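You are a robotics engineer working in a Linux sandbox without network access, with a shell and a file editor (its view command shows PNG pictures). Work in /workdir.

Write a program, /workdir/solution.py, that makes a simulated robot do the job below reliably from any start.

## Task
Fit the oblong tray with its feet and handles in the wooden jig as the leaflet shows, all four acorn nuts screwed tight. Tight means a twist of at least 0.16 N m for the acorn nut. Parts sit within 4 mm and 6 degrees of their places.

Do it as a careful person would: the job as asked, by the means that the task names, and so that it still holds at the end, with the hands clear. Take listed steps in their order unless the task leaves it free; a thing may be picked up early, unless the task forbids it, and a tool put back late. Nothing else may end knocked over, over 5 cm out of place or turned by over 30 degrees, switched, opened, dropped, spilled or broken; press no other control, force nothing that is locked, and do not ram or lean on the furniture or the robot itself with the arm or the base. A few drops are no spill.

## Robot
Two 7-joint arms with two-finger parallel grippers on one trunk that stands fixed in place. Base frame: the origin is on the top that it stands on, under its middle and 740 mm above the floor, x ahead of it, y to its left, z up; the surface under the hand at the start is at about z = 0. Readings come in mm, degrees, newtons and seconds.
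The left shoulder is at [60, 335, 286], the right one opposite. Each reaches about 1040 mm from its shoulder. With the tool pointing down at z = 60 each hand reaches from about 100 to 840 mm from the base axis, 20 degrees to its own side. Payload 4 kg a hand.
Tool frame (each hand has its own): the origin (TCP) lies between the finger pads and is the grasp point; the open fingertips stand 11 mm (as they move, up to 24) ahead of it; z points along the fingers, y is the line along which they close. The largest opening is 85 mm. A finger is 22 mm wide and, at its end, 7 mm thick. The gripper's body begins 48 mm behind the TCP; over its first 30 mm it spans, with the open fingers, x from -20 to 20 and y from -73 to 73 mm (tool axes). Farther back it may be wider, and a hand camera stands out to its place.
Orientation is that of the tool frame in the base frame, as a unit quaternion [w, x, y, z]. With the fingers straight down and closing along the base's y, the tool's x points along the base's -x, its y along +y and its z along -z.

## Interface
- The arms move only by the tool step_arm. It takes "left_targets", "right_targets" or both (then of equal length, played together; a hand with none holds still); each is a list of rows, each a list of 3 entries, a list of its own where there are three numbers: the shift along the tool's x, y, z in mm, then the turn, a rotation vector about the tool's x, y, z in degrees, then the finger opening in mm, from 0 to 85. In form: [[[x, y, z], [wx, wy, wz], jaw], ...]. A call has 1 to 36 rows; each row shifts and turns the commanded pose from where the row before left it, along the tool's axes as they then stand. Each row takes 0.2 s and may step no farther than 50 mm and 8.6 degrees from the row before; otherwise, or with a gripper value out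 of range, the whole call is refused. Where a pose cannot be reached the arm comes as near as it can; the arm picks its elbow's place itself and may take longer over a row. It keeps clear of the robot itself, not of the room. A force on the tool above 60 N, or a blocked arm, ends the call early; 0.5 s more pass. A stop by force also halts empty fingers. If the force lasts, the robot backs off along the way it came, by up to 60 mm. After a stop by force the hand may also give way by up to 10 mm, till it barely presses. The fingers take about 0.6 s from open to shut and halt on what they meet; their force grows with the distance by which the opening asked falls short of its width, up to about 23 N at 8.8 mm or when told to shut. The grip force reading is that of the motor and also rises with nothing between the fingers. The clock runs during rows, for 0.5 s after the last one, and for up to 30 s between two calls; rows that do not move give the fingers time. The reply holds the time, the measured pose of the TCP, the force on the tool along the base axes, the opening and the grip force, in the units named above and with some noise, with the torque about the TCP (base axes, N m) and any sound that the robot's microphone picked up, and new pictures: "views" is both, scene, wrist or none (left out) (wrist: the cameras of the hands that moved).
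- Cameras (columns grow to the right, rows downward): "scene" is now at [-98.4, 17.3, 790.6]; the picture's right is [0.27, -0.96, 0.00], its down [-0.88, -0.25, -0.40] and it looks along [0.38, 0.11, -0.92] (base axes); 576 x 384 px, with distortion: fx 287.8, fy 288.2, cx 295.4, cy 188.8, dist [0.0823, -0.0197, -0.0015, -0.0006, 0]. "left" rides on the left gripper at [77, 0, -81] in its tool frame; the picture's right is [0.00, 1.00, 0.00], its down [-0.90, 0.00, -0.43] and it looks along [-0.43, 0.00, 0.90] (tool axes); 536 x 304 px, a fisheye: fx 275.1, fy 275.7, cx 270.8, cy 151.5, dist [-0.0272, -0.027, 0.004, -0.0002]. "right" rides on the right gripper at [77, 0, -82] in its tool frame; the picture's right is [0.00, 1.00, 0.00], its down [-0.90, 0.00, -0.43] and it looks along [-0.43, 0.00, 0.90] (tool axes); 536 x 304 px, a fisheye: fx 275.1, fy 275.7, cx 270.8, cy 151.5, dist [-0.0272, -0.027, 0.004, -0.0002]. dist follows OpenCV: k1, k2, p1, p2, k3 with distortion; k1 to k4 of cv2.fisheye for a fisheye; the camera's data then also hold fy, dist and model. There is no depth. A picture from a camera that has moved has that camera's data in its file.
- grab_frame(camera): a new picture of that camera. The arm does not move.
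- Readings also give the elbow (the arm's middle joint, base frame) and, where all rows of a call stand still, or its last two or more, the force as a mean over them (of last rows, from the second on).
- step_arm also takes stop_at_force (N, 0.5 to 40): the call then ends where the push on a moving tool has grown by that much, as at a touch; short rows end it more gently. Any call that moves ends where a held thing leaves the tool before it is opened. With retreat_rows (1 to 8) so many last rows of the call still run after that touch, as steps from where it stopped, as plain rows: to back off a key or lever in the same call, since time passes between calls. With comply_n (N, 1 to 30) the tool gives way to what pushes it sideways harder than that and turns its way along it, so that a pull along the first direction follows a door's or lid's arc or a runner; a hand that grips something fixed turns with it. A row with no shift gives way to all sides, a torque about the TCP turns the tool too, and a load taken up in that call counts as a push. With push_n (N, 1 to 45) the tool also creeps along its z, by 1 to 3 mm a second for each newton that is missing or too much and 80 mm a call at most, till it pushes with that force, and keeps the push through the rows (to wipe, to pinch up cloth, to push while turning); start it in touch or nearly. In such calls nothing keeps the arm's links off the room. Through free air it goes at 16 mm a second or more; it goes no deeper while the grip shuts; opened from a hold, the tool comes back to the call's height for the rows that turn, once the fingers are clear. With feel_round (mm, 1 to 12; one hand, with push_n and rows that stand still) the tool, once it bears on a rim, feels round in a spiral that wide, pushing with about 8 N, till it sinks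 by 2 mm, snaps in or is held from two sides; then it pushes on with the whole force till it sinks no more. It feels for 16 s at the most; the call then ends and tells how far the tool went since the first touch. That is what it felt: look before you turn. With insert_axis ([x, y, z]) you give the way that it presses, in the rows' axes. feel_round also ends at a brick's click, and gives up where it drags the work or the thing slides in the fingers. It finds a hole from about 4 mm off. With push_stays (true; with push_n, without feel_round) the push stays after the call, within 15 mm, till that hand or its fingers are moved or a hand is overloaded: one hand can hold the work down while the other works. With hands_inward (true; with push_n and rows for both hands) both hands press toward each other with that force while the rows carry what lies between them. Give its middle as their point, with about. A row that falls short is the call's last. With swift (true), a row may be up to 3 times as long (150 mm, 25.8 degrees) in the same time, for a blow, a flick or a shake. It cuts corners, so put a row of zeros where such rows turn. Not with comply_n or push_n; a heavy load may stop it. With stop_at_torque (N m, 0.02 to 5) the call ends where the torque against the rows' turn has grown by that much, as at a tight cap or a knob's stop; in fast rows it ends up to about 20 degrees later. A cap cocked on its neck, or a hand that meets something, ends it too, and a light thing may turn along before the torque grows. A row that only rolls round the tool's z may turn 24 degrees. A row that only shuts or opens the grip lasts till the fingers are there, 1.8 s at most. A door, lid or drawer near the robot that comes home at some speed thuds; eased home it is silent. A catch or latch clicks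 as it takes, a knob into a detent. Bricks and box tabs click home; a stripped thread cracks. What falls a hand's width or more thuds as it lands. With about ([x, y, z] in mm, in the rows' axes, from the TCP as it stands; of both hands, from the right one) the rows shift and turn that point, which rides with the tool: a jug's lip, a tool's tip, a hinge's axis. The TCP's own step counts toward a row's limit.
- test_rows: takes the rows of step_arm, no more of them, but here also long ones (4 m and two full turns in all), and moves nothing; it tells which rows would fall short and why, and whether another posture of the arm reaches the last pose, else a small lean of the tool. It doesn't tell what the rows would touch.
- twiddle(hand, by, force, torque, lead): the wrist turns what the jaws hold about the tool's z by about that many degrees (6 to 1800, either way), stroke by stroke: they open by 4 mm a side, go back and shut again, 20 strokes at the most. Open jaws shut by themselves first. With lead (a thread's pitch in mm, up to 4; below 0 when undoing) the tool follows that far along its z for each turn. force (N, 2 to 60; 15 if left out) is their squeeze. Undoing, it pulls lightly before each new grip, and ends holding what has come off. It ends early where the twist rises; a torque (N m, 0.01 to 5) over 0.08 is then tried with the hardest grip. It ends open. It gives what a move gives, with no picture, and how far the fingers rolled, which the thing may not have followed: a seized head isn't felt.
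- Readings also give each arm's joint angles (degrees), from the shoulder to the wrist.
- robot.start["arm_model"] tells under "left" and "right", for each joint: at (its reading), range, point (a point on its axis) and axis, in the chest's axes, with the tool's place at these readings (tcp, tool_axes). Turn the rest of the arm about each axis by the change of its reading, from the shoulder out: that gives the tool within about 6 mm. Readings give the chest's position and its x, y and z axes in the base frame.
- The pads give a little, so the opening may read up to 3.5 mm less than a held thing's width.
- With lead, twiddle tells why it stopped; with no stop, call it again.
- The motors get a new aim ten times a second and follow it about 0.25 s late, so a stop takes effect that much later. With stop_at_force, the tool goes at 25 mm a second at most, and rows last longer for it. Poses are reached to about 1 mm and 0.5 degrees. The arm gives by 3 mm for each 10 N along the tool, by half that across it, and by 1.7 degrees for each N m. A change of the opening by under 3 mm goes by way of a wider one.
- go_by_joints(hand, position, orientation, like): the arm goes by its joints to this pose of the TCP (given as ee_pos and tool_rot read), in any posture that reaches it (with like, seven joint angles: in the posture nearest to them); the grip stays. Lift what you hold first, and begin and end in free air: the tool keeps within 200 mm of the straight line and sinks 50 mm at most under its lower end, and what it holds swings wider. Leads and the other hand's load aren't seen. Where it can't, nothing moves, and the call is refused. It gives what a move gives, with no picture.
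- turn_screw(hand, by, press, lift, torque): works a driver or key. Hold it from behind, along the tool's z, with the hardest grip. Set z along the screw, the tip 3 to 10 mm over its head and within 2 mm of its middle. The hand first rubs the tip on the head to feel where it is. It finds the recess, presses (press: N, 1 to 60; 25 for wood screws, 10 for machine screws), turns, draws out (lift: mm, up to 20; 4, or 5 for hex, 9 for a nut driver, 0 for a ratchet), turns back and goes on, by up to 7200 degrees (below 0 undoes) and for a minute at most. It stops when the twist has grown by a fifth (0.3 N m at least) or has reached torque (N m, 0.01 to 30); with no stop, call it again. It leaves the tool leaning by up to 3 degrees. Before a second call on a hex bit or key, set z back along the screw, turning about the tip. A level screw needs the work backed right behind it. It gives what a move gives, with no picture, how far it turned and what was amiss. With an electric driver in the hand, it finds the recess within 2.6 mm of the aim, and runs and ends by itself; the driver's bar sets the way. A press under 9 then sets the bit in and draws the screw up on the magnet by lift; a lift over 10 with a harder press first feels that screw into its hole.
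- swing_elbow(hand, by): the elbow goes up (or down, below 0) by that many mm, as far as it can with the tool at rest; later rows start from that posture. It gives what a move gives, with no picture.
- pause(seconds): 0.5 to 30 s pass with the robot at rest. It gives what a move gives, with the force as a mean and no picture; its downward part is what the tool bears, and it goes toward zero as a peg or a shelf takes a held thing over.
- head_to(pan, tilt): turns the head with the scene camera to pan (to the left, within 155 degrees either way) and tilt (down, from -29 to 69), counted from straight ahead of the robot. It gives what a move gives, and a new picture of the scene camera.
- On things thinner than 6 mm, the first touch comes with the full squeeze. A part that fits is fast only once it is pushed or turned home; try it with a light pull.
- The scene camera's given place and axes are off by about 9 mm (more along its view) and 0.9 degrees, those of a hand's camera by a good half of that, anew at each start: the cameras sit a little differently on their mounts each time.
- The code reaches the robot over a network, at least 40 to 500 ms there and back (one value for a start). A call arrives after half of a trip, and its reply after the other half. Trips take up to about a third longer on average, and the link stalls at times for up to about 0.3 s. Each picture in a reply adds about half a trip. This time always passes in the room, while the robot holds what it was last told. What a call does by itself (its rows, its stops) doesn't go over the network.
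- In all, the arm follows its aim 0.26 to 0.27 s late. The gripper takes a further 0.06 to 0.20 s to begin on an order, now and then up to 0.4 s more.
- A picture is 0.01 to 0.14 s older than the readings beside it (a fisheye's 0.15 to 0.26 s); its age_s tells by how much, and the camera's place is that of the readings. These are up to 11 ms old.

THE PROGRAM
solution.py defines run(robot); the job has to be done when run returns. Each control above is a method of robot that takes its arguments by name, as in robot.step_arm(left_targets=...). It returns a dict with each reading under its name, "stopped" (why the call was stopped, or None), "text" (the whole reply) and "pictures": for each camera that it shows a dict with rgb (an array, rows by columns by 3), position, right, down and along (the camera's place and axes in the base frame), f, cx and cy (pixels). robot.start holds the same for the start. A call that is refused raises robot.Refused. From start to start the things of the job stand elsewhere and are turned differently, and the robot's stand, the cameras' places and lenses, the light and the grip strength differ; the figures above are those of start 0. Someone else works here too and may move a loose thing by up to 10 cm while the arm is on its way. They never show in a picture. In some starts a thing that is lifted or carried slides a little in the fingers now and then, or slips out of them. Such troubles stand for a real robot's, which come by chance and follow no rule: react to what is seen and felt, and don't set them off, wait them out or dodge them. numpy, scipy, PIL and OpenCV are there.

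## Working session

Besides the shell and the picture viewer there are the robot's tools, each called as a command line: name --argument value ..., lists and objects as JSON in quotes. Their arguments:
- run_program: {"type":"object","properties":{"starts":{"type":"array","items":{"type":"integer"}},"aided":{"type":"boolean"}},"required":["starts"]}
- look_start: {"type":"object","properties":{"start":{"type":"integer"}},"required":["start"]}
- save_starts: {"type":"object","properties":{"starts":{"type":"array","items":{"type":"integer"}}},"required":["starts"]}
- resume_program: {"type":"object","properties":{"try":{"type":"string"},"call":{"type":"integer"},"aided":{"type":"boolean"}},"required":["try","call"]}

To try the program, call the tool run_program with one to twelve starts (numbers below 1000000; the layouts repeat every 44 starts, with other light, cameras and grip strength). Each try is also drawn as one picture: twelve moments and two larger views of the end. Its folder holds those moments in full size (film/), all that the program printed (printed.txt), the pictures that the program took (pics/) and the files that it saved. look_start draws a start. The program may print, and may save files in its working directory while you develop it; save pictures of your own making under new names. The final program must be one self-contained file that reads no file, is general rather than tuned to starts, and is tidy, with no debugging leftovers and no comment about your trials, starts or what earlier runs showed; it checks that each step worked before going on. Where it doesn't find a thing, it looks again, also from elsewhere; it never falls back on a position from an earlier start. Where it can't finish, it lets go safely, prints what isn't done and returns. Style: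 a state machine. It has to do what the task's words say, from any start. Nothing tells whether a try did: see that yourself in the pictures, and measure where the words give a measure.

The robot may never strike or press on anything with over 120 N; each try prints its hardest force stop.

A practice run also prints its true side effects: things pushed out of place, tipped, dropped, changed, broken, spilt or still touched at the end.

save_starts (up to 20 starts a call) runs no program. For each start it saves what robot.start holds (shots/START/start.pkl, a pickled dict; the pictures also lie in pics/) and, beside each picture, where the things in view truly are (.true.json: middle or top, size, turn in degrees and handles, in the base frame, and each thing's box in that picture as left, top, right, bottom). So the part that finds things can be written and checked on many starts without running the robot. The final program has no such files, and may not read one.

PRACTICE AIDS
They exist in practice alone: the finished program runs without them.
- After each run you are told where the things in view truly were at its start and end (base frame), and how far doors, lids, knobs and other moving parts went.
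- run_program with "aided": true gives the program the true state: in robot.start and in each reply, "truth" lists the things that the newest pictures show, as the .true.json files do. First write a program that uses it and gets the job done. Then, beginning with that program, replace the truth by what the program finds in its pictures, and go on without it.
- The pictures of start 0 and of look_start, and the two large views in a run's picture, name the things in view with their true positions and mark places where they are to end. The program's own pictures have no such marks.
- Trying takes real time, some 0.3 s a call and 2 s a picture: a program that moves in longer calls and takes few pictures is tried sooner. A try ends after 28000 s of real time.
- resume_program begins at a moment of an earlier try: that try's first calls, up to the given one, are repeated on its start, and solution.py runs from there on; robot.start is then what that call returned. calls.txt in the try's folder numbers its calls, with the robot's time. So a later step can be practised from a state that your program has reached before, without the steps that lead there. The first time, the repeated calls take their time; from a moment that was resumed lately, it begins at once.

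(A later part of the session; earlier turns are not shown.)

```bash
cd /workdir && cat src/g_bench.py src/k_spot.py && cat tmp/ex.py
```

```text
# ---------------------------------------------------------------- what stands where

def block(low, high, frame=np.eye(4)):
    """A box, as the pose of its middle and its half sizes."""
    low, high = vec(*low), vec(*high)
    return frame @ shift(*(low + high) / 2), (high - low) / 2


def rim_block(first, last):
    run = last - first
    half = np.linalg.norm(run) / 2
    frame = upright(*(first + last) / 2, np.degrees(np.arctan2(run[1], run[0]))) @ turn(x=30)
    return block((-half, -1.5, -13), (half, 1.5, 13), frame)


# What the arms keep clear of, with a margin round the leaflet and before the wall.
BLOCKS = {
    'foot': [block((-11.5, -11.5, 0), (11.5, 11.5, 31.5)), block((-3, -3, 31), (3, 3, 47.5))],
    'nut': [block((-11, -11, 0), (11, 11, 29))],
    'handle': [block((-10, -62, 0), (10, 62, 3.5)), block((-5, -24, 0), (5, 24, 51))],
    'tray': [block((-120, -75, 0), (120, 75, 3))] + [rim_block(*ends) for ends in ring(oval(143, 93.5, 12, 20))],
    'jig': [block((-JIG_HALF[0], -JIG_HALF[1], 0), (*JIG_HALF, JIG_TOP))],
    'leaflet': [block((-228, -14, -150), (228, 40, 165), SHEET), block((-228, 0, 0), (228, 110, 200))],
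    'wall': [block((-2000, 5, 0), (2000, 500, 2000))],
    'table': [block((-2000, -2000, -100), (2000, 2000, -2))],
}


@dataclass(eq=False)
class Thing:
    kind: str
    pose: np.ndarray
    quality: float = 0.0    # how well it has been seen
    tries: int = 0          # how often picking it up has failed
    set_aside: bool = False


@dataclass(eq=False)
class Slot:
    """A part's place in the assembly."""
    kind: str
    pose: np.ndarray
    name: str
    filled: bool = False
    tight: bool = False
    tries: int = 0

    @property
    def done(self):
        return self.filled and (self.tight or self.kind != 'nut')


SEAT_HEIGHT = {'foot': POCKET_FLOOR, 'tray': 43.0, 'handle': 46.0, 'nut': 49.7}
SYMMETRY = {'foot': 90, 'tray': 180, 'handle': 180, 'nut': 30}
TRAY_FLOOR = 3.0


def slots_of(jig):
    """The assembly's places, in the leaflet's order."""
    spots = {'foot': STUDS, 'tray': [(0, 0)], 'handle': [(STUD_X, 0), (-STUD_X, 0)], 'nut': STUDS}
    return [Slot(kind, jig @ shift(x, y, SEAT_HEIGHT[kind]), f'{kind} {number}' if kind != 'tray' else kind)
            for kind in spots for number, (x, y) in enumerate(spots[kind], 1)]


def tray_radius(tray, points):
    """Under 1 for points above or below the tray, 1 at its rim."""
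    return np.sum((carry(inverse(tray), points)[..., :2] / (150, 100)) ** 4, -1) ** 0.25


@dataclass
class Bench:
    top: np.ndarray     # for each cell of the floor plan, how far it lies inside the table's edge
    jig: np.ndarray
    leaflet: np.ndarray
    wall: np.ndarray
    loose: list = field(default_factory=list)
    slots: list = field(default_factory=list)
    doubt: float = 0.0  # how far the leaflet may be from where it seems

    def parts(self, kind=None):
        """The parts whose places are known, loose or fitted."""
        return [part for part in self.loose + [slot for slot in self.slots if slot.filled] if kind in (None, part.kind)]

    def blocks(self, without=()):
        things = [('table', np.eye(4)), ('wall', self.wall), ('leaflet', self.leaflet), ('jig', self.jig)]
        things += [(part.kind, part.pose) for part in self.parts() if part not in without]
        poses, halves = zip(*[(pose @ frame, half + self.doubt * (kind == 'leaflet'))
                              for kind, pose in things for frame, half in BLOCKS[kind]])
        return np.array(poses), np.array(halves)

    def level(self, points):
        """The height of what a small part would rest on at these points."""
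        on_jig = np.all(np.abs(carry(inverse(self.jig), points)[..., :2]) < JIG_HALF, -1)
        heights = np.where(on_jig, JIG_TOP, 0.0)
        for tray in self.parts('tray'):
            heights = np.where(tray_radius(tray.pose, points) < 0.95, tray.pose[2, 3] + TRAY_FLOOR, heights)
        return heights


# ---------------------------------------------------------------- spotting the small parts

RESTS = {'foot': ((0, 0), (90, 11.4)), 'nut': ((0, 0), (89, 11.6), (119, 19.2)), 'handle': ((0, 0), (95.5, 10.2))}


def resting(kind, slope, height, yaw):
    """A part's pose on a level surface, with its middle over the origin."""
    pose = upright(0, 0, height, yaw) @ turn(y=slope)
    return shift(*carry(pose, middle(kind)) * (-1, -1, 0)) @ pose


def yaws_of(kind, slope):
    """Turns about the upright that are close enough together for a fit to start from."""
    if slope:
        return range(0, 360, {'foot': 24, 'nut': 45, 'handle': 12}[kind])
    return {'foot': (0, 30, 60), 'nut': (0,), 'handle': range(0, 180, 10)}[kind]


def outline_pixels(lens, kind, pose):
    pixels = lens.project(carry(pose, np.vstack(SHAPES[kind])))
    return np.split(pixels, np.cumsum([len(piece) for piece in SHAPES[kind]])[:-1])


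def paint(pieces, size):
    image = np.zeros(size, np.uint8)
    for pixels in pieces:
        cv2.fillConvexPoly(image, cv2.convexHull(np.round(pixels * 8).astype(np.int32)), 1, shift=3)
    return image


def evidence_of(view, bench):
    """For each pixel: 1 where it shows a loose part, -1 where it doesn't, 0 where the view can't tell."""
    lens, size = view.lens, view.clear.shape
    rays = lens.rays(np.stack(np.meshgrid(np.arange(1, size[1], 3), np.arange(1, size[0], 3)), -1))

    def hits(z):
        return place(lens.pose) + rays * ((z - lens.pose[2, 3]) / np.minimum(rays[..., 2:], -1e-3))

    def grown(mask):
        return cv2.resize(cv2.dilate(mask.astype(np.uint8), np.ones((3, 3))), size[::-1], interpolation=cv2.INTER_NEAREST) > 0

    blind = (plan_value(bench.top, hits(10)) < 8) | behind_leaflet(bench.leaflet, place(lens.pose), hits(0))
    fixture = np.any([np.all(np.abs(carry(inverse(bench.jig), hits(z))[..., :2]) < JIG_HALF, -1) for z in (0, JIG_TOP)]
                     + [tray_radius(tray.pose, hits(tray.pose[2, 3] + z)) < reach
                        for tray in bench.parts('tray') for z, reach in ((0, 0.93), (23, 1.03))], 0)
    plain = 2 * np.maximum(view.contrast('part'), view.likeness('speck') * (not lens.fisheye)) - 1
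    strict = np.maximum(2 * view.likeness('bare brass') - 1, view.likeness('glare') - 1)
    evidence = np.where(grown(fixture), strict, plain) * (view.clear & ~grown(blind))
    for slot in bench.slots:
        if slot.filled and slot.kind != 'tray' and (slot.kind != 'foot' or not bench.slots[4].filled):
            evidence *= 1 - cv2.dilate(paint(outline_pixels(lens, slot.kind, slot.pose), size), np.ones((7, 7)))
    return evidence.astype(np.float32)


def agreement(evidence, lens, kind, pose):
    """How much evidence a part's silhouette covers, and what share of it can be seen."""
    covered = evidence[paint(outline_pixels(lens, kind, pose), evidence.shape) > 0]
    area = max(len(covered), 1)
    return covered.sum() - 0.1 * np.count_nonzero(covered == 0), covered.sum() / area, np.count_nonzero(covered) / area


class Blob:
    """A patch of a view's evidence, at a scale at which silhouettes are quickly tried on it."""

    def __init__(self, view, evidence, mask):
        self.lens, self.centre = view.lens, vec(columns.mean(), rows.mean())
        self.zoom = 0.7 / view.sharpness(self.lens.on_level(self.centre, 15))
        self.corner = vec(columns.min(), rows.min()) - 100 / self.zoom
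        self.size = (vec(np.ptp(columns), np.ptp(rows)) * self.zoom + 200).astype(int)
        own = np.where(cv2.dilate(mask.astype(np.uint8), np.ones((5, 5))) > 0, evidence, np.minimum(evidence, 0))
        self.patch = cv2.warpAffine(own, np.c_[np.eye(2), -self.corner] * self.zoom, tuple(self.size)) - 0.08

    def cover(self, kind, pose):
        """How much of the evidence a silhouette covers where it fits best, and the pixel of the part's middle there."""
        pieces = [pixels * self.zoom for pixels in outline_pixels(self.lens, kind, pose)]
        low, high = np.vstack(pieces).min(0), np.vstack(pieces).max(0)
        template = paint([pixels - low for pixels in pieces], np.minimum(high - low + 2, self.size)[::-1].astype(int))
        _, gain, _, where = cv2.minMaxLoc(cv2.matchTemplate(self.patch, template.astype(np.float32), cv2.TM_CCORR))
        return gain, self.lens.project(carry(pose, middle(kind))) + self.corner + (where - low) / self.zoom


def guesses(blob, bench):
    """For each kind, standing and lying, the pose on a level surface whose silhouette covers most of a blob."""
    levels = {0.0, JIG_TOP, *(tray.pose[2, 3] + TRAY_FLOOR for tray in bench.parts('tray'))}
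    for (kind, rests), level in itertools.product(RESTS.items(), levels):
        for rest in rests[:2]:
            poses = [resting(kind, *rest, yaw) for yaw in yaws_of(kind, rest[0])]
            height = level + carry(poses[0], middle(kind))[2]
            spot = blob.lens.on_level(blob.centre, height)
            if level in bench.level(spot + box((-12, 12), (-12, 12), (0,))):
                gain, pixel, pose = max(((*blob.cover(kind, shift(*spot[:2], level) @ pose), pose) for pose in poses),
                                        key=lambda guess: guess[0])
                yield gain, kind, shift(*blob.lens.on_level(pixel, height)[:2], level) @ pose


@dataclass
class Sighting:
    kind: str
    pose: np.ndarray
    quality: float      # from about 0.2 for a glimpse to over 1 for a close look


def identify(view, bench, evidence, blob):
    """The part that explains most of a blob, or None; one that stands is the likelier."""
    options = sorted(((gain * (1 if tilt_of(pose) < 45 else 0.8), kind, pose)
                      for gain, kind, pose in guesses(Blob(view, evidence, blob), bench)), key=lambda guess: -guess[0])
    best, most = None, 0
    for gain, kind, pose in options[:4]:
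        if gain > max(40, 0.6 * options[0][0]):
            sharpness = view.sharpness(place(pose))
            found = fit(kind, pose, [view], FLAT * (1, 1, 1, 1, 1, 3), (2 + 3 * sharpness, 3, 2, 1.5))
            gain, purity, seen = agreement(evidence, view.lens, kind, found.pose)
            gain *= (1 + found.match) * (1 if tilt_of(pose) < 45 else 0.8)
            rests = abs(bench.level(carry(found.pose, middle(kind))) - np.min(carry(pose, SHAPES[kind][0])[:, 2])) < 5
            if gain > most and rests and purity > 0.4 * seen and found.match > 0.4:
                best, most = Sighting(kind, found.pose, min(sharpness, 1.4) * found.match * seen * found.seen), gain
    return best


def spot(view, bench, evidence, wanted):
    """The parts that the view shows at points for which wanted(point) holds."""
    evidence, sightings = evidence.copy(), []
    open_blobs = cv2.morphologyEx((evidence > 0).astype(np.uint8), cv2.MORPH_CLOSE, np.ones((3, 3)))
    for _ in range(30):
        count, labels, statistics, centres = cv2.connectedComponentsWithStats(open_blobs)
        points = view.lens.on_level(centres[1:], 15) if count > 1 else []
        areas = [area / view.sharpness(point) ** 2 * wanted(point) for area, point in zip(statistics[1:, 4], points)]
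        if max(areas, default=0) < 110:
            break
        blob = labels == 1 + np.argmax(areas)
        sighting = identify(view, bench, evidence, blob)
        if sighting:
            sightings.append(sighting)
            explained = cv2.dilate(paint(outline_pixels(view.lens, sighting.kind, sighting.pose), blob.shape), np.ones((3, 3)))
            evidence[explained > 0] = 0
            blob = explained > 0 if np.any(blob & (explained > 0)) else blob
        open_blobs[blob] = 0
        if sighting and view.lens.fisheye:
            open_blobs = cv2.morphologyEx(open_blobs, cv2.MORPH_OPEN, np.ones((2, 2)))
    return sightings


def notice(view, bench, wanted):
    """Brings the bench's loose small parts up to date with a view."""
    evidence = evidence_of(view, bench)
    for part in [part for part in bench.loose if part.kind != 'tray' and wanted(place(part.pose))]:
        _, purity, seen = agreement(evidence, view.lens, part.kind, part.pose)
        pixel = view.lens.project(carry(part.pose, middle(part.kind)))
        if seen > 0.6 and purity < -0.5 * seen and np.all((pixel > 8) & (pixel < vec(*evidence.shape[::-1]) - 8)):
            bench.loose.remove(part)
    for sighting in spot(view, bench, evidence, wanted):
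        rivals = [part for part in bench.loose if part.kind != 'tray' and overlap(part, sighting)]
        if all(sighting.quality > min(0.7, part.quality) for part in rivals):
            kept = min(rivals, key=lambda part: apart(part.pose, sighting.pose), default=Thing(sighting.kind, sighting.pose))
            kept.kind, kept.pose, kept.quality = sighting.kind, sighting.pose, sighting.quality
            bench.loose = [part for part in bench.loose if part not in rivals] + [kept]


def overlap(one, other):
    """Whether two sightings claim the same room."""
    first, second = (carry_balls(part.pose, part_balls(part.kind)) for part in (one, other))
    return np.min(cdist(first[:, :2], second[:, :2]) - first[:, 3:] - second[:, 3]) < -6
SLOPES = {'foot': (0, 35, 62, 90, 120), 'nut': (0, 45, 89, 119), 'handle': (0, 40, 70, 95.5, 120)}

def blob_near(view, evidence, point):
    """The largest blob of evidence round a point's pixel, or None."""
    _, labels, statistics, centres = cv2.connectedComponentsWithStats(cv2.morphologyEx((evidence > 0).astype(np.uint8), cv2.MORPH_CLOSE, np.ones((3, 3))))
    scale = view.sharpness(point)
    areas = statistics[:, 4] / scale ** 2 * ramp(np.linalg.norm(centres - view.lens.project(point), axis=1) / scale, 60, 15)
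    areas[0] = 0
    return Blob(view, evidence, labels == areas.argmax()) if areas.max() > 80 else None

def crossing(blobs, pixels, near):
    """The point that comes nearest to the rays through a pixel of each blob's view."""
    normals = [np.eye(3) - np.outer(ray, ray) for ray in (blob.lens.rays(pixel) for blob, pixel in zip(blobs, pixels))]
    return np.linalg.solve(sum(normals) + 1e-3 * np.eye(3), sum(normal @ place(blob.lens.pose) for normal, blob in zip(normals, blobs)) + 1e-3 * near)

def examine(views, bench, point, verbose=False):
    evidences = [evidence_of(view, bench) for view in views]
    for view, evidence in zip(views, evidences):
        for part in bench.loose:
            if part.kind != 'tray': evidence *= 1 - cv2.dilate(paint(outline_pixels(view.lens, part.kind, part.pose), evidence.shape), np.ones((5, 5)))
    blobs = [blob for blob in map(blob_near, views, evidences, [point] * len(views)) if blob]
    if len(blobs) < 2: return []
    centre = crossing(blobs, [blob.centre for blob in blobs], point)
    options = []
    for kind, slopes in SLOPES.items():
        for slope in slopes:
            for yaw in yaws_of(kind, slope):
                pose = turn(z=yaw) @ turn(y=slope) @ shift(*-middle(kind))
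                gains, pixels = zip(*[blob.cover(kind, shift(*centre) @ pose) for blob in blobs])
                options.append((sum(gains), kind, shift(*crossing(blobs, pixels, point)) @ pose))
    options.sort(key=lambda o: -o[0]); out = []
    for gain, kind, pose in options[:12]:
        if gain < 0.85 * options[0][0]: break
        f = fit(kind, pose, views, (5, 5, 5, 15, 15, 15), (5, 3, 2, 1.5, 1.5))
        A = np.array([agreement(e, v.lens, kind, f.pose) for e, v in zip(evidences, views)])
        g = np.sum(A[:, 0] / vec(*[v.sharpness(centre) ** 2 for v in views]))
        out.append((g * (f.snug + 0.3), kind, f, g, A[:, 1].mean(), A[:, 2].mean(), gain / options[0][0]))
    return sorted(out, key=lambda o: -o[0])
```

```bash
cd /workdir && cat src/a_head.py src/b_shapes.py src/d_view.py src/e_fit.py
```

```text
"""Fits the footed tray together in its jig: four feet, the tray, two handles, four acorn nuts.

Lengths are in mm and angles in degrees.  A pose is a 4 x 4 matrix in the base frame.
"""
import itertools
from contextlib import suppress
from dataclasses import dataclass, field
from functools import cached_property, lru_cache

import cv2
import numpy as np
from scipy.spatial.distance import cdist
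from scipy.spatial.transform import Rotation


# ---------------------------------------------------------------- poses

def vec(*values):
    return np.array(values, float)


def shift(x=0.0, y=0.0, z=0.0):
    pose = np.eye(4)
    pose[:3, 3] = x, y, z
    return pose


def turn(x=0.0, y=0.0, z=0.0):
    """A turn about the origin, given as a rotation vector."""
    pose = np.eye(4)
    pose[:3, :3] = cv2.Rodrigues(np.radians(vec(x, y, z)))[0]
    return pose


def upright(x, y, z=0.0, yaw=0.0):
    return shift(x, y, z) @ turn(z=yaw)


def inverse(pose):
    result = np.eye(4)
    result[:3, :3] = pose[:3, :3].T
    result[:3, 3] = -pose[:3, :3].T @ pose[:3, 3]
    return result


def carry(pose, points):
    """The points of a pose's own frame, in the frame that the pose is given in."""
    return np.asarray(points, float) @ pose[:3, :3].T + pose[:3, 3]


def nudged(pose, twist):
    """The pose, shifted by twist[:3] and turned about its own origin by twist[3:], on the outer axes."""
    result = turn(*twist[3:]) @ pose
    result[:3, 3] = pose[:3, 3] + twist[:3]
    return result


def twist_between(start, end):
    """The twist that nudges one pose into the other."""
    rotation = Rotation.from_matrix(end[:3, :3] @ start[:3, :3].T)
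    return np.r_[end[:3, 3] - start[:3, 3], rotation.as_rotvec(degrees=True)]


def gap(one, other):
    """How far apart two poses are: distance and angle."""
    twist = twist_between(one, other)
    return np.linalg.norm(twist[:3]), np.linalg.norm(twist[3:])


def place(pose):
    return pose[:3, 3].copy()


def yaw_of(pose):
    return np.degrees(np.arctan2(pose[1, 0], pose[0, 0]))


def tilt_of(pose):
    return np.degrees(np.arccos(np.clip(pose[2, 2], -1, 1)))


def apart(one, other):
    """The level distance between two poses."""
    return np.linalg.norm(one[:2, 3] - other[:2, 3])


def unit(vectors):
    return vectors / (np.linalg.norm(vectors, axis=-1, keepdims=True) + 1e-12)


# ---------------------------------------------------------------- the things of the job

def lathe(profile, count=24):
    """Points on a solid of revolution about z, from its (radius, height) profile."""
    angles = np.linspace(0, 2 * np.pi, count, endpoint=False)
    return np.array([(r * np.cos(a), r * np.sin(a), z) for r, z in profile for a in angles])


def box(xs, ys, zs):
    return np.array(list(itertools.product(xs, ys, zs)), float)


def oval(half_length, half_width, z, count=96):
    """The tray's outline, a superellipse."""
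    angles = np.linspace(0, 2 * np.pi, count, endpoint=False)
    cos, sin = np.cos(angles), np.sin(angles)
    radius = (cos ** 4 + sin ** 4) ** -0.25
    return np.c_[half_length * radius * cos, half_width * radius * sin, np.full(count, float(z))]


def rod(start, end, radius):
    ball = lathe([(radius * np.cos(a), radius * np.sin(a)) for a in np.radians([-70, -35, 0, 35, 70])], 10)
    return np.vstack([ball + start, ball + end])


SHEET = shift(0, -27, 132.5) @ turn(x=-27.5)    # the middle of the leaflet's printed side, which leans back
SHEET_HALF = vec(210, 149.4)


def sheet_points(xs, heights):
    return carry(SHEET, box(xs, (0,), (vec(*heights) / SHEET[2, 3] - 1) * SHEET_HALF[1]))


JIG_HALF = (135.0, 80.0)
JIG_TOP = 18.0
JIG_EDGE = 16.4     # where the bevelled edges show
POCKET_HALF = 12.0
POCKET_FLOOR = 11.0
STUD_X, STUD_Y = 102.0, 52.0
STUDS = [(i * STUD_X, j * STUD_Y) for i in (1, -1) for j in (1, -1)]

# Each shape is a list of convex pieces, with the origin in the middle of its underside.
SHAPES = {
    'foot': [box((-10.9, 10.9), (-10.9, 10.9), (0, 7.3)),
             lathe([(8, 7), (11.2, 10.5), (11.4, 19), (9.6, 22.5), (6.5, 24.5)]),
             lathe([(6.5, 25), (11.1, 29), (11.1, 31)]),
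             lathe([(2.55, 31), (2.55, 46), (1.7, 47)], 12)],
    'nut': [lathe([(8.4, 2.3), (11.7, 6.2), (11.8, 16), (10.1, 20.5), (7.1, 24.5), (1.5, 28.2)]), lathe([(8.2, 0), (8.2, 2.5)])],
    'handle': [np.vstack([lathe([(10, 0), (10, 3)]) + (0, side * STUD_Y, 0) for side in (1, -1)]),
               lathe([(5.8, -10), (5.8, 10)])[:, [0, 2, 1]] + (0, 0, 44.5)]
              + [rod((0, side * y0, z0), (0, side * y1, z1), radius)
                 for side in (1, -1)
                 for y0, z0, y1, z1, radius in ((17, 3, 17, 5, 5), (17, 5, 21, 32, 3), (21, 32, 17, 42, 3.5),
                                                (17, 42, 10, 44.5, 4))],
    'tray': [np.vstack([oval(149.1, 99.6, 23.2), oval(136, 87, 0)])],
    'holes': [box((-STUD_X, STUD_X), (-STUD_Y, STUD_Y), (1.5,))],
    'leaflet': [np.vstack([sheet_points((-210, 210), (0, 265)), box((-210, 210), (96,), (0,))])],
    'jig': [box((-JIG_HALF[0], JIG_HALF[0]), (-JIG_HALF[1], JIG_HALF[1]), (0, JIG_TOP))],
}


@lru_cache(maxsize=None)
def middle(kind):
    points = np.vstack(SHAPES[kind])
    return (points.min(0) + points.max(0)) / 2


# ---------------------------------------------------------------- pictures

TABLE_WOOD = vec(120, 91, 71)


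class Lens:
    """A camera at the moment of a picture; `mount` is the twist that corrects its given place."""

    def __init__(self, picture, mount=np.zeros(6)):
        left, _, right = np.linalg.svd(np.array([picture[k] for k in ('right', 'down', 'along')], float).T)
        given = shift(*picture['position'])
        given[:3, :3] = left @ right
        self.pose = given @ shift(*mount[:3]) @ turn(*mount[3:])
        self.focal = vec(picture['f'], picture.get('fy', picture['f']))
        self.centre = vec(picture['cx'], picture['cy'])
        self.dist = np.r_[picture.get('dist', []), np.zeros(5)]
        self.fisheye = picture.get('model') == 'fisheye'
        self.height, self.width = picture['rgb'].shape[:2]

    def project(self, points):
        local = (np.asarray(points, float) - self.pose[:3, 3]) @ self.pose[:3, :3]
        k = self.dist
        if self.fisheye:
            radius = np.hypot(local[..., 0], local[..., 1]) + 1e-9
            angle = np.minimum(np.arctan2(radius, local[..., 2]), 1.4)
            square = angle ** 2
            bent = angle * (1 + square * (k[0] + square * (k[1] + square * (k[2] + square * k[3]))))
            return local[..., :2] * (bent / radius)[..., None] * self.focal + self.centre
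        depth = np.maximum(local[..., 2], np.hypot(local[..., 0], local[..., 1]) / 2 + 1e-9)
        x, y = local[..., 0] / depth, local[..., 1] / depth
        square = x * x + y * y
        gain = 1 + square * (k[0] + square * (k[1] + square * k[4]))
        bent = np.stack([x * gain + 2 * k[2] * x * y + k[3] * (square + 2 * x * x),
                         y * gain + 2 * k[3] * x * y + k[2] * (square + 2 * y * y)], -1)
        return bent * self.focal + self.centre

    def rays(self, pixels):
        flat = (np.asarray(pixels, float) - self.centre) / self.focal
        bent = np.linalg.norm(flat, axis=-1) + 1e-12
        k = self.dist
        terms = k[:4] if self.fisheye else k[[0, 1, 4]]
        plain = bent
        for _ in range(12):
            plain = bent / (1 + sum(term * plain ** (2 * n + 2) for n, term in enumerate(terms)))
        angle = plain if self.fisheye else np.arctan(plain)
        local = np.concatenate([flat * (np.sin(angle) / bent)[..., None], np.cos(angle)[..., None]], -1)
        return local @ self.pose[:3, :3].T

    def on_level(self, pixels, z):
        """Where the pixels' rays meet the level plane at height z."""
        rays = self.rays(pixels)
        return self.pose[:3, 3] + rays * ((z - self.pose[2, 3]) / np.minimum(rays[..., 2], -1e-3))[..., None]


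def ramp(values, start, end):
    return np.clip((values - start) / (end - start), 0, 1)


def table_colour(picture):
    """The colour of the table's wood: the reddest of the common colours in front of the robot."""
    colours = cv2.blur(picture['rgb'].astype(np.float32), (3, 3))[::3, ::3] + 1
    rows, columns = np.indices(colours.shape[:2]) * 3
    ground = Lens(picture).on_level(np.stack([columns, rows], -1), 0)
    hues = colours[..., 1:] / colours[..., :2]
    brown = (np.all((hues > 0.6) & (hues < 0.92), -1) & (colours[..., 0] > 45)
             & np.all(np.abs(ground[..., :2] - (350, 0)) < 480, -1))
    colours, hues = colours[brown], hues[brown]
    near = hues[:, 0] < np.percentile(hues[:, 0], 15) + 0.05
    for _ in range(6):
        near = np.all(np.abs(hues - np.median(hues[near], 0)) < 0.05, 1)
    return colours[near].mean(0)


class View:
    """A picture, with its colours judged against the table's and with the robot masked out."""

    def __init__(self, picture, camera, balls, blocks):
        self.picture, self.camera = picture, camera
        self.smooth = cv2.GaussianBlur((picture['rgb'] * (TABLE_WOOD / camera.wood)).astype(np.float32), (0, 0), 0.6)
        self.contrasts = {}
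        self.refocus()
        lens = self.lens
        hidden = np.zeros(self.smooth.shape[:2], np.uint8)
        if lens.fisheye:
            hidden[:] = 1
            cv2.circle(hidden, tuple(int(c) for c in lens.centre), int(0.97 * lens.focal[0]), 0, -1)
        sight = unit(balls[:, :3] - place(lens.pose))
        across = unit(np.cross(sight, (0.1, 0.2, 1.0)))
        angles = np.linspace(0, 2 * np.pi, 12, endpoint=False)[:, None]
        rims = balls[:, None, :3] + balls[:, None, 3:] * (across[:, None] * np.cos(angles)
                                                          + np.cross(sight, across)[:, None] * np.sin(angles))
        for points in list(rims[sight @ lens.pose[:3, 2] > 0.35]) + blocks:
            cv2.fillConvexPoly(hidden, cv2.convexHull(np.round(lens.project(points)).astype(np.int32)), 1)
        self.clear = cv2.dilate(hidden, np.ones((3, 3), np.uint8)) == 0
        self.clear[[0, 1, -2, -1]] = self.clear[:, [0, 1, -2, -1]] = False

    def refocus(self):
        self.lens = Lens(self.picture, self.camera.mount)

    @cached_property
    def tones(self):
        """How much greener, bluer and lighter than the table each pixel is, as logarithms."""
        logs = np.log((self.smooth + 4) / (TABLE_WOOD + 4).astype(np.float32))
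        return logs[..., 1] - logs[..., 0], logs[..., 2] - logs[..., 1], logs[..., 1]

    def likeness(self, stuff):
        """From 0 to 1 for each pixel: how much it looks like that stuff."""
        green, blue, light = self.tones
        if stuff == 'wood':
            return ramp(np.abs(green), 0.12, 0.07) * ramp(np.abs(blue), 0.16, 0.09)
        if stuff == 'pine':
            return ramp(green, 0.14, 0.09) * ramp(blue, -0.05, -0.11) * ramp(blue, -0.4, -0.3) * ramp(light, -0.1, 0.15)
        if stuff == 'steel':
            return ramp(green, 0.07, 0.13)
        if stuff == 'paper':
            return ramp(green, 0.08, 0.15) * ramp(light, 0.1, 0.45)
        if stuff == 'glare':
            return ramp(green, 0.06, 0.14) * ramp(light, 0.3, 0.5)
        if stuff == 'speck':
            return ramp(np.hypot(np.maximum(green, 0), np.minimum(blue, 0)), 0.1, 0.26)
        if stuff == 'bare brass':
            return ramp(blue, -0.38, -0.58)
        return ramp(blue, -0.22, -0.46)     # brass

    def share_round(self, image, size):
        """The image's mean over the clear pixels in a square round each pixel."""
        clear = self.clear.astype(np.float32)
        return cv2.blur(image * clear, (size, size)) / (cv2.blur(clear, (size, size)) + 0.01)

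    @cached_property
    def washed_out(self):
        return (self.picture['rgb'].min(-1) > 235).astype(np.float32)

    def contrast(self, kind):
        """An image that is higher on that kind of thing than around it."""
        group = kind if kind in ('jig', 'tray', 'holes', 'leaflet') else 'part'
        if group not in self.contrasts:
            green, blue, light = self.tones
            if group == 'jig':
                image = self.smooth.mean(-1) / 80 * (1 - self.likeness('steel'))
            elif group == 'tray':
                image = np.maximum(ramp(green - blue, 0.08, 0.25), self.likeness('steel'))
            elif group == 'holes':
                image = ramp(green, 0.03, 0.2) + 0.6 * light
            elif group == 'leaflet':
                image = self.likeness('paper')
            else:
                off_tray = ramp(self.share_round(self.likeness('steel'), int(self.lens.focal[0] / 3)), 0.4, 0.25)
                image = np.maximum(self.likeness('brass'), self.likeness('glare') * off_tray)
            self.contrasts[group] = image
        return self.contrasts[group]

    def sharpness(self, point):
        """Pixels for each mm at that point."""
        return self.lens.focal[0] / np.linalg.norm(point - place(self.lens.pose))

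    def sample(self, image, points):
        """The image at the points' pixels; 0 where they aren't to be seen."""
        pixels = self.lens.project(points).astype(np.float32)
        return cv2.remap((image * self.clear).astype(np.float32), pixels[..., 0], pixels[..., 1], cv2.INTER_LINEAR)


@dataclass
class Camera:
    wood: np.ndarray
    mount: np.ndarray = field(default_factory=lambda: np.zeros(6))


# ---------------------------------------------------------------- fitting a thing's edges to pictures

def ring(points):
    """The segments of a closed line."""
    return np.stack([points, np.roll(points, -1, 0)], 1)


def square(x, y, half_x, half_y, z):
    return box((x - half_x, x + half_x), (y - half_y, y + half_y), (z,))[[0, 1, 3, 2]]


# Edges other than the silhouette; seen from above, the thing lies to their right.
CREASES = {
    'jig': np.vstack([ring(square(0, 0, *JIG_HALF, JIG_EDGE))]
                     + [ring(square(x, y, POCKET_HALF, POCKET_HALF, JIG_EDGE - 0.5)[::-1]) for x, y in STUDS]),
    'holes': np.vstack([ring(lathe([(3.7, 1.5)], 16) + (x, y, 0)) for x, y in STUDS]),
    'leaflet': ring(sheet_points((-210, 210), (0, 265))[[0, 1, 3, 2]]),
}


def silhouette(kind, pose, eye):
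    """The outline of each convex piece as seen from the eye: its corners, and its walls of sight."""
    eye = carry(inverse(pose), eye)
    ahead = unit(middle(kind) - eye)
    across = unit(np.cross(ahead, (0.3, 0.4, 0.1)))
    axes = np.stack([across, np.cross(ahead, across)], 1)
    outlines = []
    for piece in SHAPES[kind]:
        flat = (piece - eye) @ axes / np.maximum((piece - eye) @ ahead, 1.0)[:, None]
        corners = piece[cv2.convexHull(flat.astype(np.float32), returnPoints=False)[:, 0]]
        outlines.append((corners, unit(np.cross(corners - eye, np.roll(corners, -1, 0) - eye))))
    return eye, outlines


def edge_points(kind, pose, lens):
    """Points along the edges that the lens sees, in the thing's frame, and the edges' directions."""
    if kind in CREASES:
        segments, outlines = CREASES[kind], []
    else:
        eye, outlines = silhouette(kind, pose, place(lens.pose))
        segments = np.vstack([ring(corners) for corners, _ in outlines])
    ends = lens.project(carry(pose, segments))
    run = np.r_[0, np.cumsum(np.linalg.norm(ends[:, 1] - ends[:, 0], axis=1))]
    spots = np.interp(np.linspace(0, run[-1], int(np.clip(run[-1] / 2, 30, 260)) + 2)[1:-1], run, np.arange(len(run)))
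    first, last = np.swapaxes(segments[spots.astype(int)], 0, 1)
    points, directions = first + (last - first) * (spots % 1)[:, None], unit(last - first)
    shown = np.ones(len(points), bool)
    for _, walls in outlines:
        shown &= np.min((points - eye) @ walls.T, 1) < 0.05
    return points[shown], directions[shown]


class Edges:
    """Where a view shows the edges of a thing that is about at the given pose, looked for within `reach` pixels."""

    def __init__(self, view, kind, pose, reach):
        self.view = view
        points, directions = edge_points(kind, pose, view.lens)
        pixels = view.lens.project(carry(pose, points))
        along = unit(view.lens.project(carry(pose, points + 0.1 * directions)) - pixels)
        outward = np.c_[along[:, 1], -along[:, 0]]
        offsets = np.arange(-reach - 2, reach + 2.1, 0.5)
        lines = (pixels[:, None] + outward[:, None] * offsets[:, None]).astype(np.float32)

        def across(image):
            return cv2.remap(image, lines[..., 0], lines[..., 1], cv2.INTER_CUBIC)

        inside = across(view.contrast(kind))
        clear = across(view.clear.astype(np.float32)) > 0.9
        fall = (inside[:, :-8] + inside[:, 2:-6] - inside[:, 6:-2] - inside[:, 8:]) / 2 * (clear[:, 1:-7] & clear[:, 7:-1])
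        colours = across(view.smooth)
        slope = np.linalg.norm(colours[:, 3:-5] - colours[:, 5:-3], axis=-1)
        offsets = offsets[4:-4]
        rough = np.argmax(fall * (1 - 0.3 * np.abs(offsets) / reach), 1)
        near = np.abs(offsets - offsets[rough, None]) < 1.1
        rows, best = np.arange(len(points)), np.clip(np.argmax(slope * near, 1), 1, len(offsets) - 2)
        before, peak, after = (slope[rows, best + k] for k in (-1, 0, 1))
        found = offsets[best] + np.clip(0.25 * (before - after) / np.minimum(before - 2 * peak + after, -1e-6), -0.5, 0.5)
        both_sides = len(offsets) // 2 + np.array([1, 7])
        in_view = clear[:, both_sides].all(1) & (across(view.washed_out)[:, both_sides].min(1) < 0.5)
        good = in_view & (fall[rows, rough] > 0.15)
        self.points, self.outward = points[good], outward[good]
        self.pixels = (pixels + outward * found[:, None])[good]
        self.expected, self.total = np.count_nonzero(in_view), len(points)

    def misfit(self, pose):
        return np.sum((self.view.lens.project(carry(pose, self.points)) - self.pixels) * self.outward, 1)


def settle(measure, slack, reaches):
    """The numbers that bring a model's edges onto those seen; `slack` is how far each may be from zero.

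    measure(numbers, reach) looks for the edges and returns their misfit as a function of the numbers.
    """
    numbers, free = np.zeros(len(slack)), np.flatnonzero(slack)
    stiffness = np.diag(1 / np.asarray(slack, float)[free] ** 2)
    for reach in reaches:
        misfit = measure(numbers, reach)
        errors = misfit(numbers)
        slopes = np.stack([(misfit(numbers + 0.05 * np.eye(len(slack))[k]) - errors) / 0.05 for k in free], 1)
        step = np.zeros(len(free))
        for scale in reach * vec(1, 0.6, 0.4, 0.25, 0.25):
            weighted = slopes.T / (1 + ((errors + slopes @ step) / scale) ** 2)
            step = -np.linalg.solve(weighted @ slopes + stiffness, weighted @ errors + stiffness @ numbers[free])
        numbers[free] += step
    return numbers


@dataclass
class Fit:
    pose: np.ndarray
    match: float    # the share of the edges in view that the pictures bear out
    seen: float     # the share of all edges that are in view
    snug: float     # like the match, but each edge counts for more the nearer it is


def fit(kind, pose, views, slack, reaches=(5, 3, 2, 1.5), axes=np.eye(4), frames=None):
    """Refines a pose by a twist about the thing's middle, on the given axes.

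    With `frames`, the pose is one in a moving frame, which stood at frames[k] for views[k].
    """
    pivot = shift(*carry(pose, middle(kind)))
    pivot[:3, :3] = axes[:3, :3]
    frames = frames or [np.eye(4)] * len(views)

    def moved(twist):
        return pivot @ shift(*twist[:3]) @ turn(*twist[3:]) @ inverse(pivot) @ pose

    def measure(twist, reach):
        edges[:] = [Edges(view, kind, frame @ moved(twist), reach) for view, frame in zip(views, frames)]
        return misfit

    def misfit(twist):
        return np.concatenate([seen.misfit(frame @ moved(twist)) for seen, frame in zip(edges, frames)])

    edges = []
    twist = settle(measure, slack, reaches)
    expected = sum(seen.expected for seen in edges)
    errors = np.abs(misfit(twist))
    return Fit(moved(twist), np.count_nonzero(errors < 1) / max(expected, 1), expected / sum(seen.total for seen in edges),
               np.sum(1 / (1 + (errors / 0.5) ** 2)) / max(expected, 1))


def calibrate(jig, views):
    """Refines the jig's pose and the mounts of the views' cameras together; returns the pose and each view's match."""
    cameras = list({id(view.camera): view.camera for view in views}.values())
    mounts = np.array([camera.mount for camera in cameras])

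    def apply(numbers):
        for camera, mount in zip(cameras, mounts + numbers[3:].reshape(-1, 6)):
            camera.mount = mount
        for view in views:
            view.refocus()
        return nudged(jig, vec(*numbers[:2], 0, 0, 0, numbers[2]))

    def measure(numbers, reach):
        pose = apply(numbers)
        edges[:] = [Edges(view, 'jig', pose, reach) for view in views]
        return misfit

    def misfit(numbers):
        pose = apply(numbers)
        return np.concatenate([seen.misfit(pose) for seen in edges])

    edges = []
    pose = apply(settle(measure, np.r_[30, 30, 5, [4, 4, 4, 0.4, 0.4, 0.4] * len(cameras)], (22, 16, 10, 6, 3, 2, 1.5, 1.5)))
    return pose, [np.count_nonzero(np.abs(seen.misfit(pose)) < 1) / max(seen.expected, 1) for seen in edges]
```

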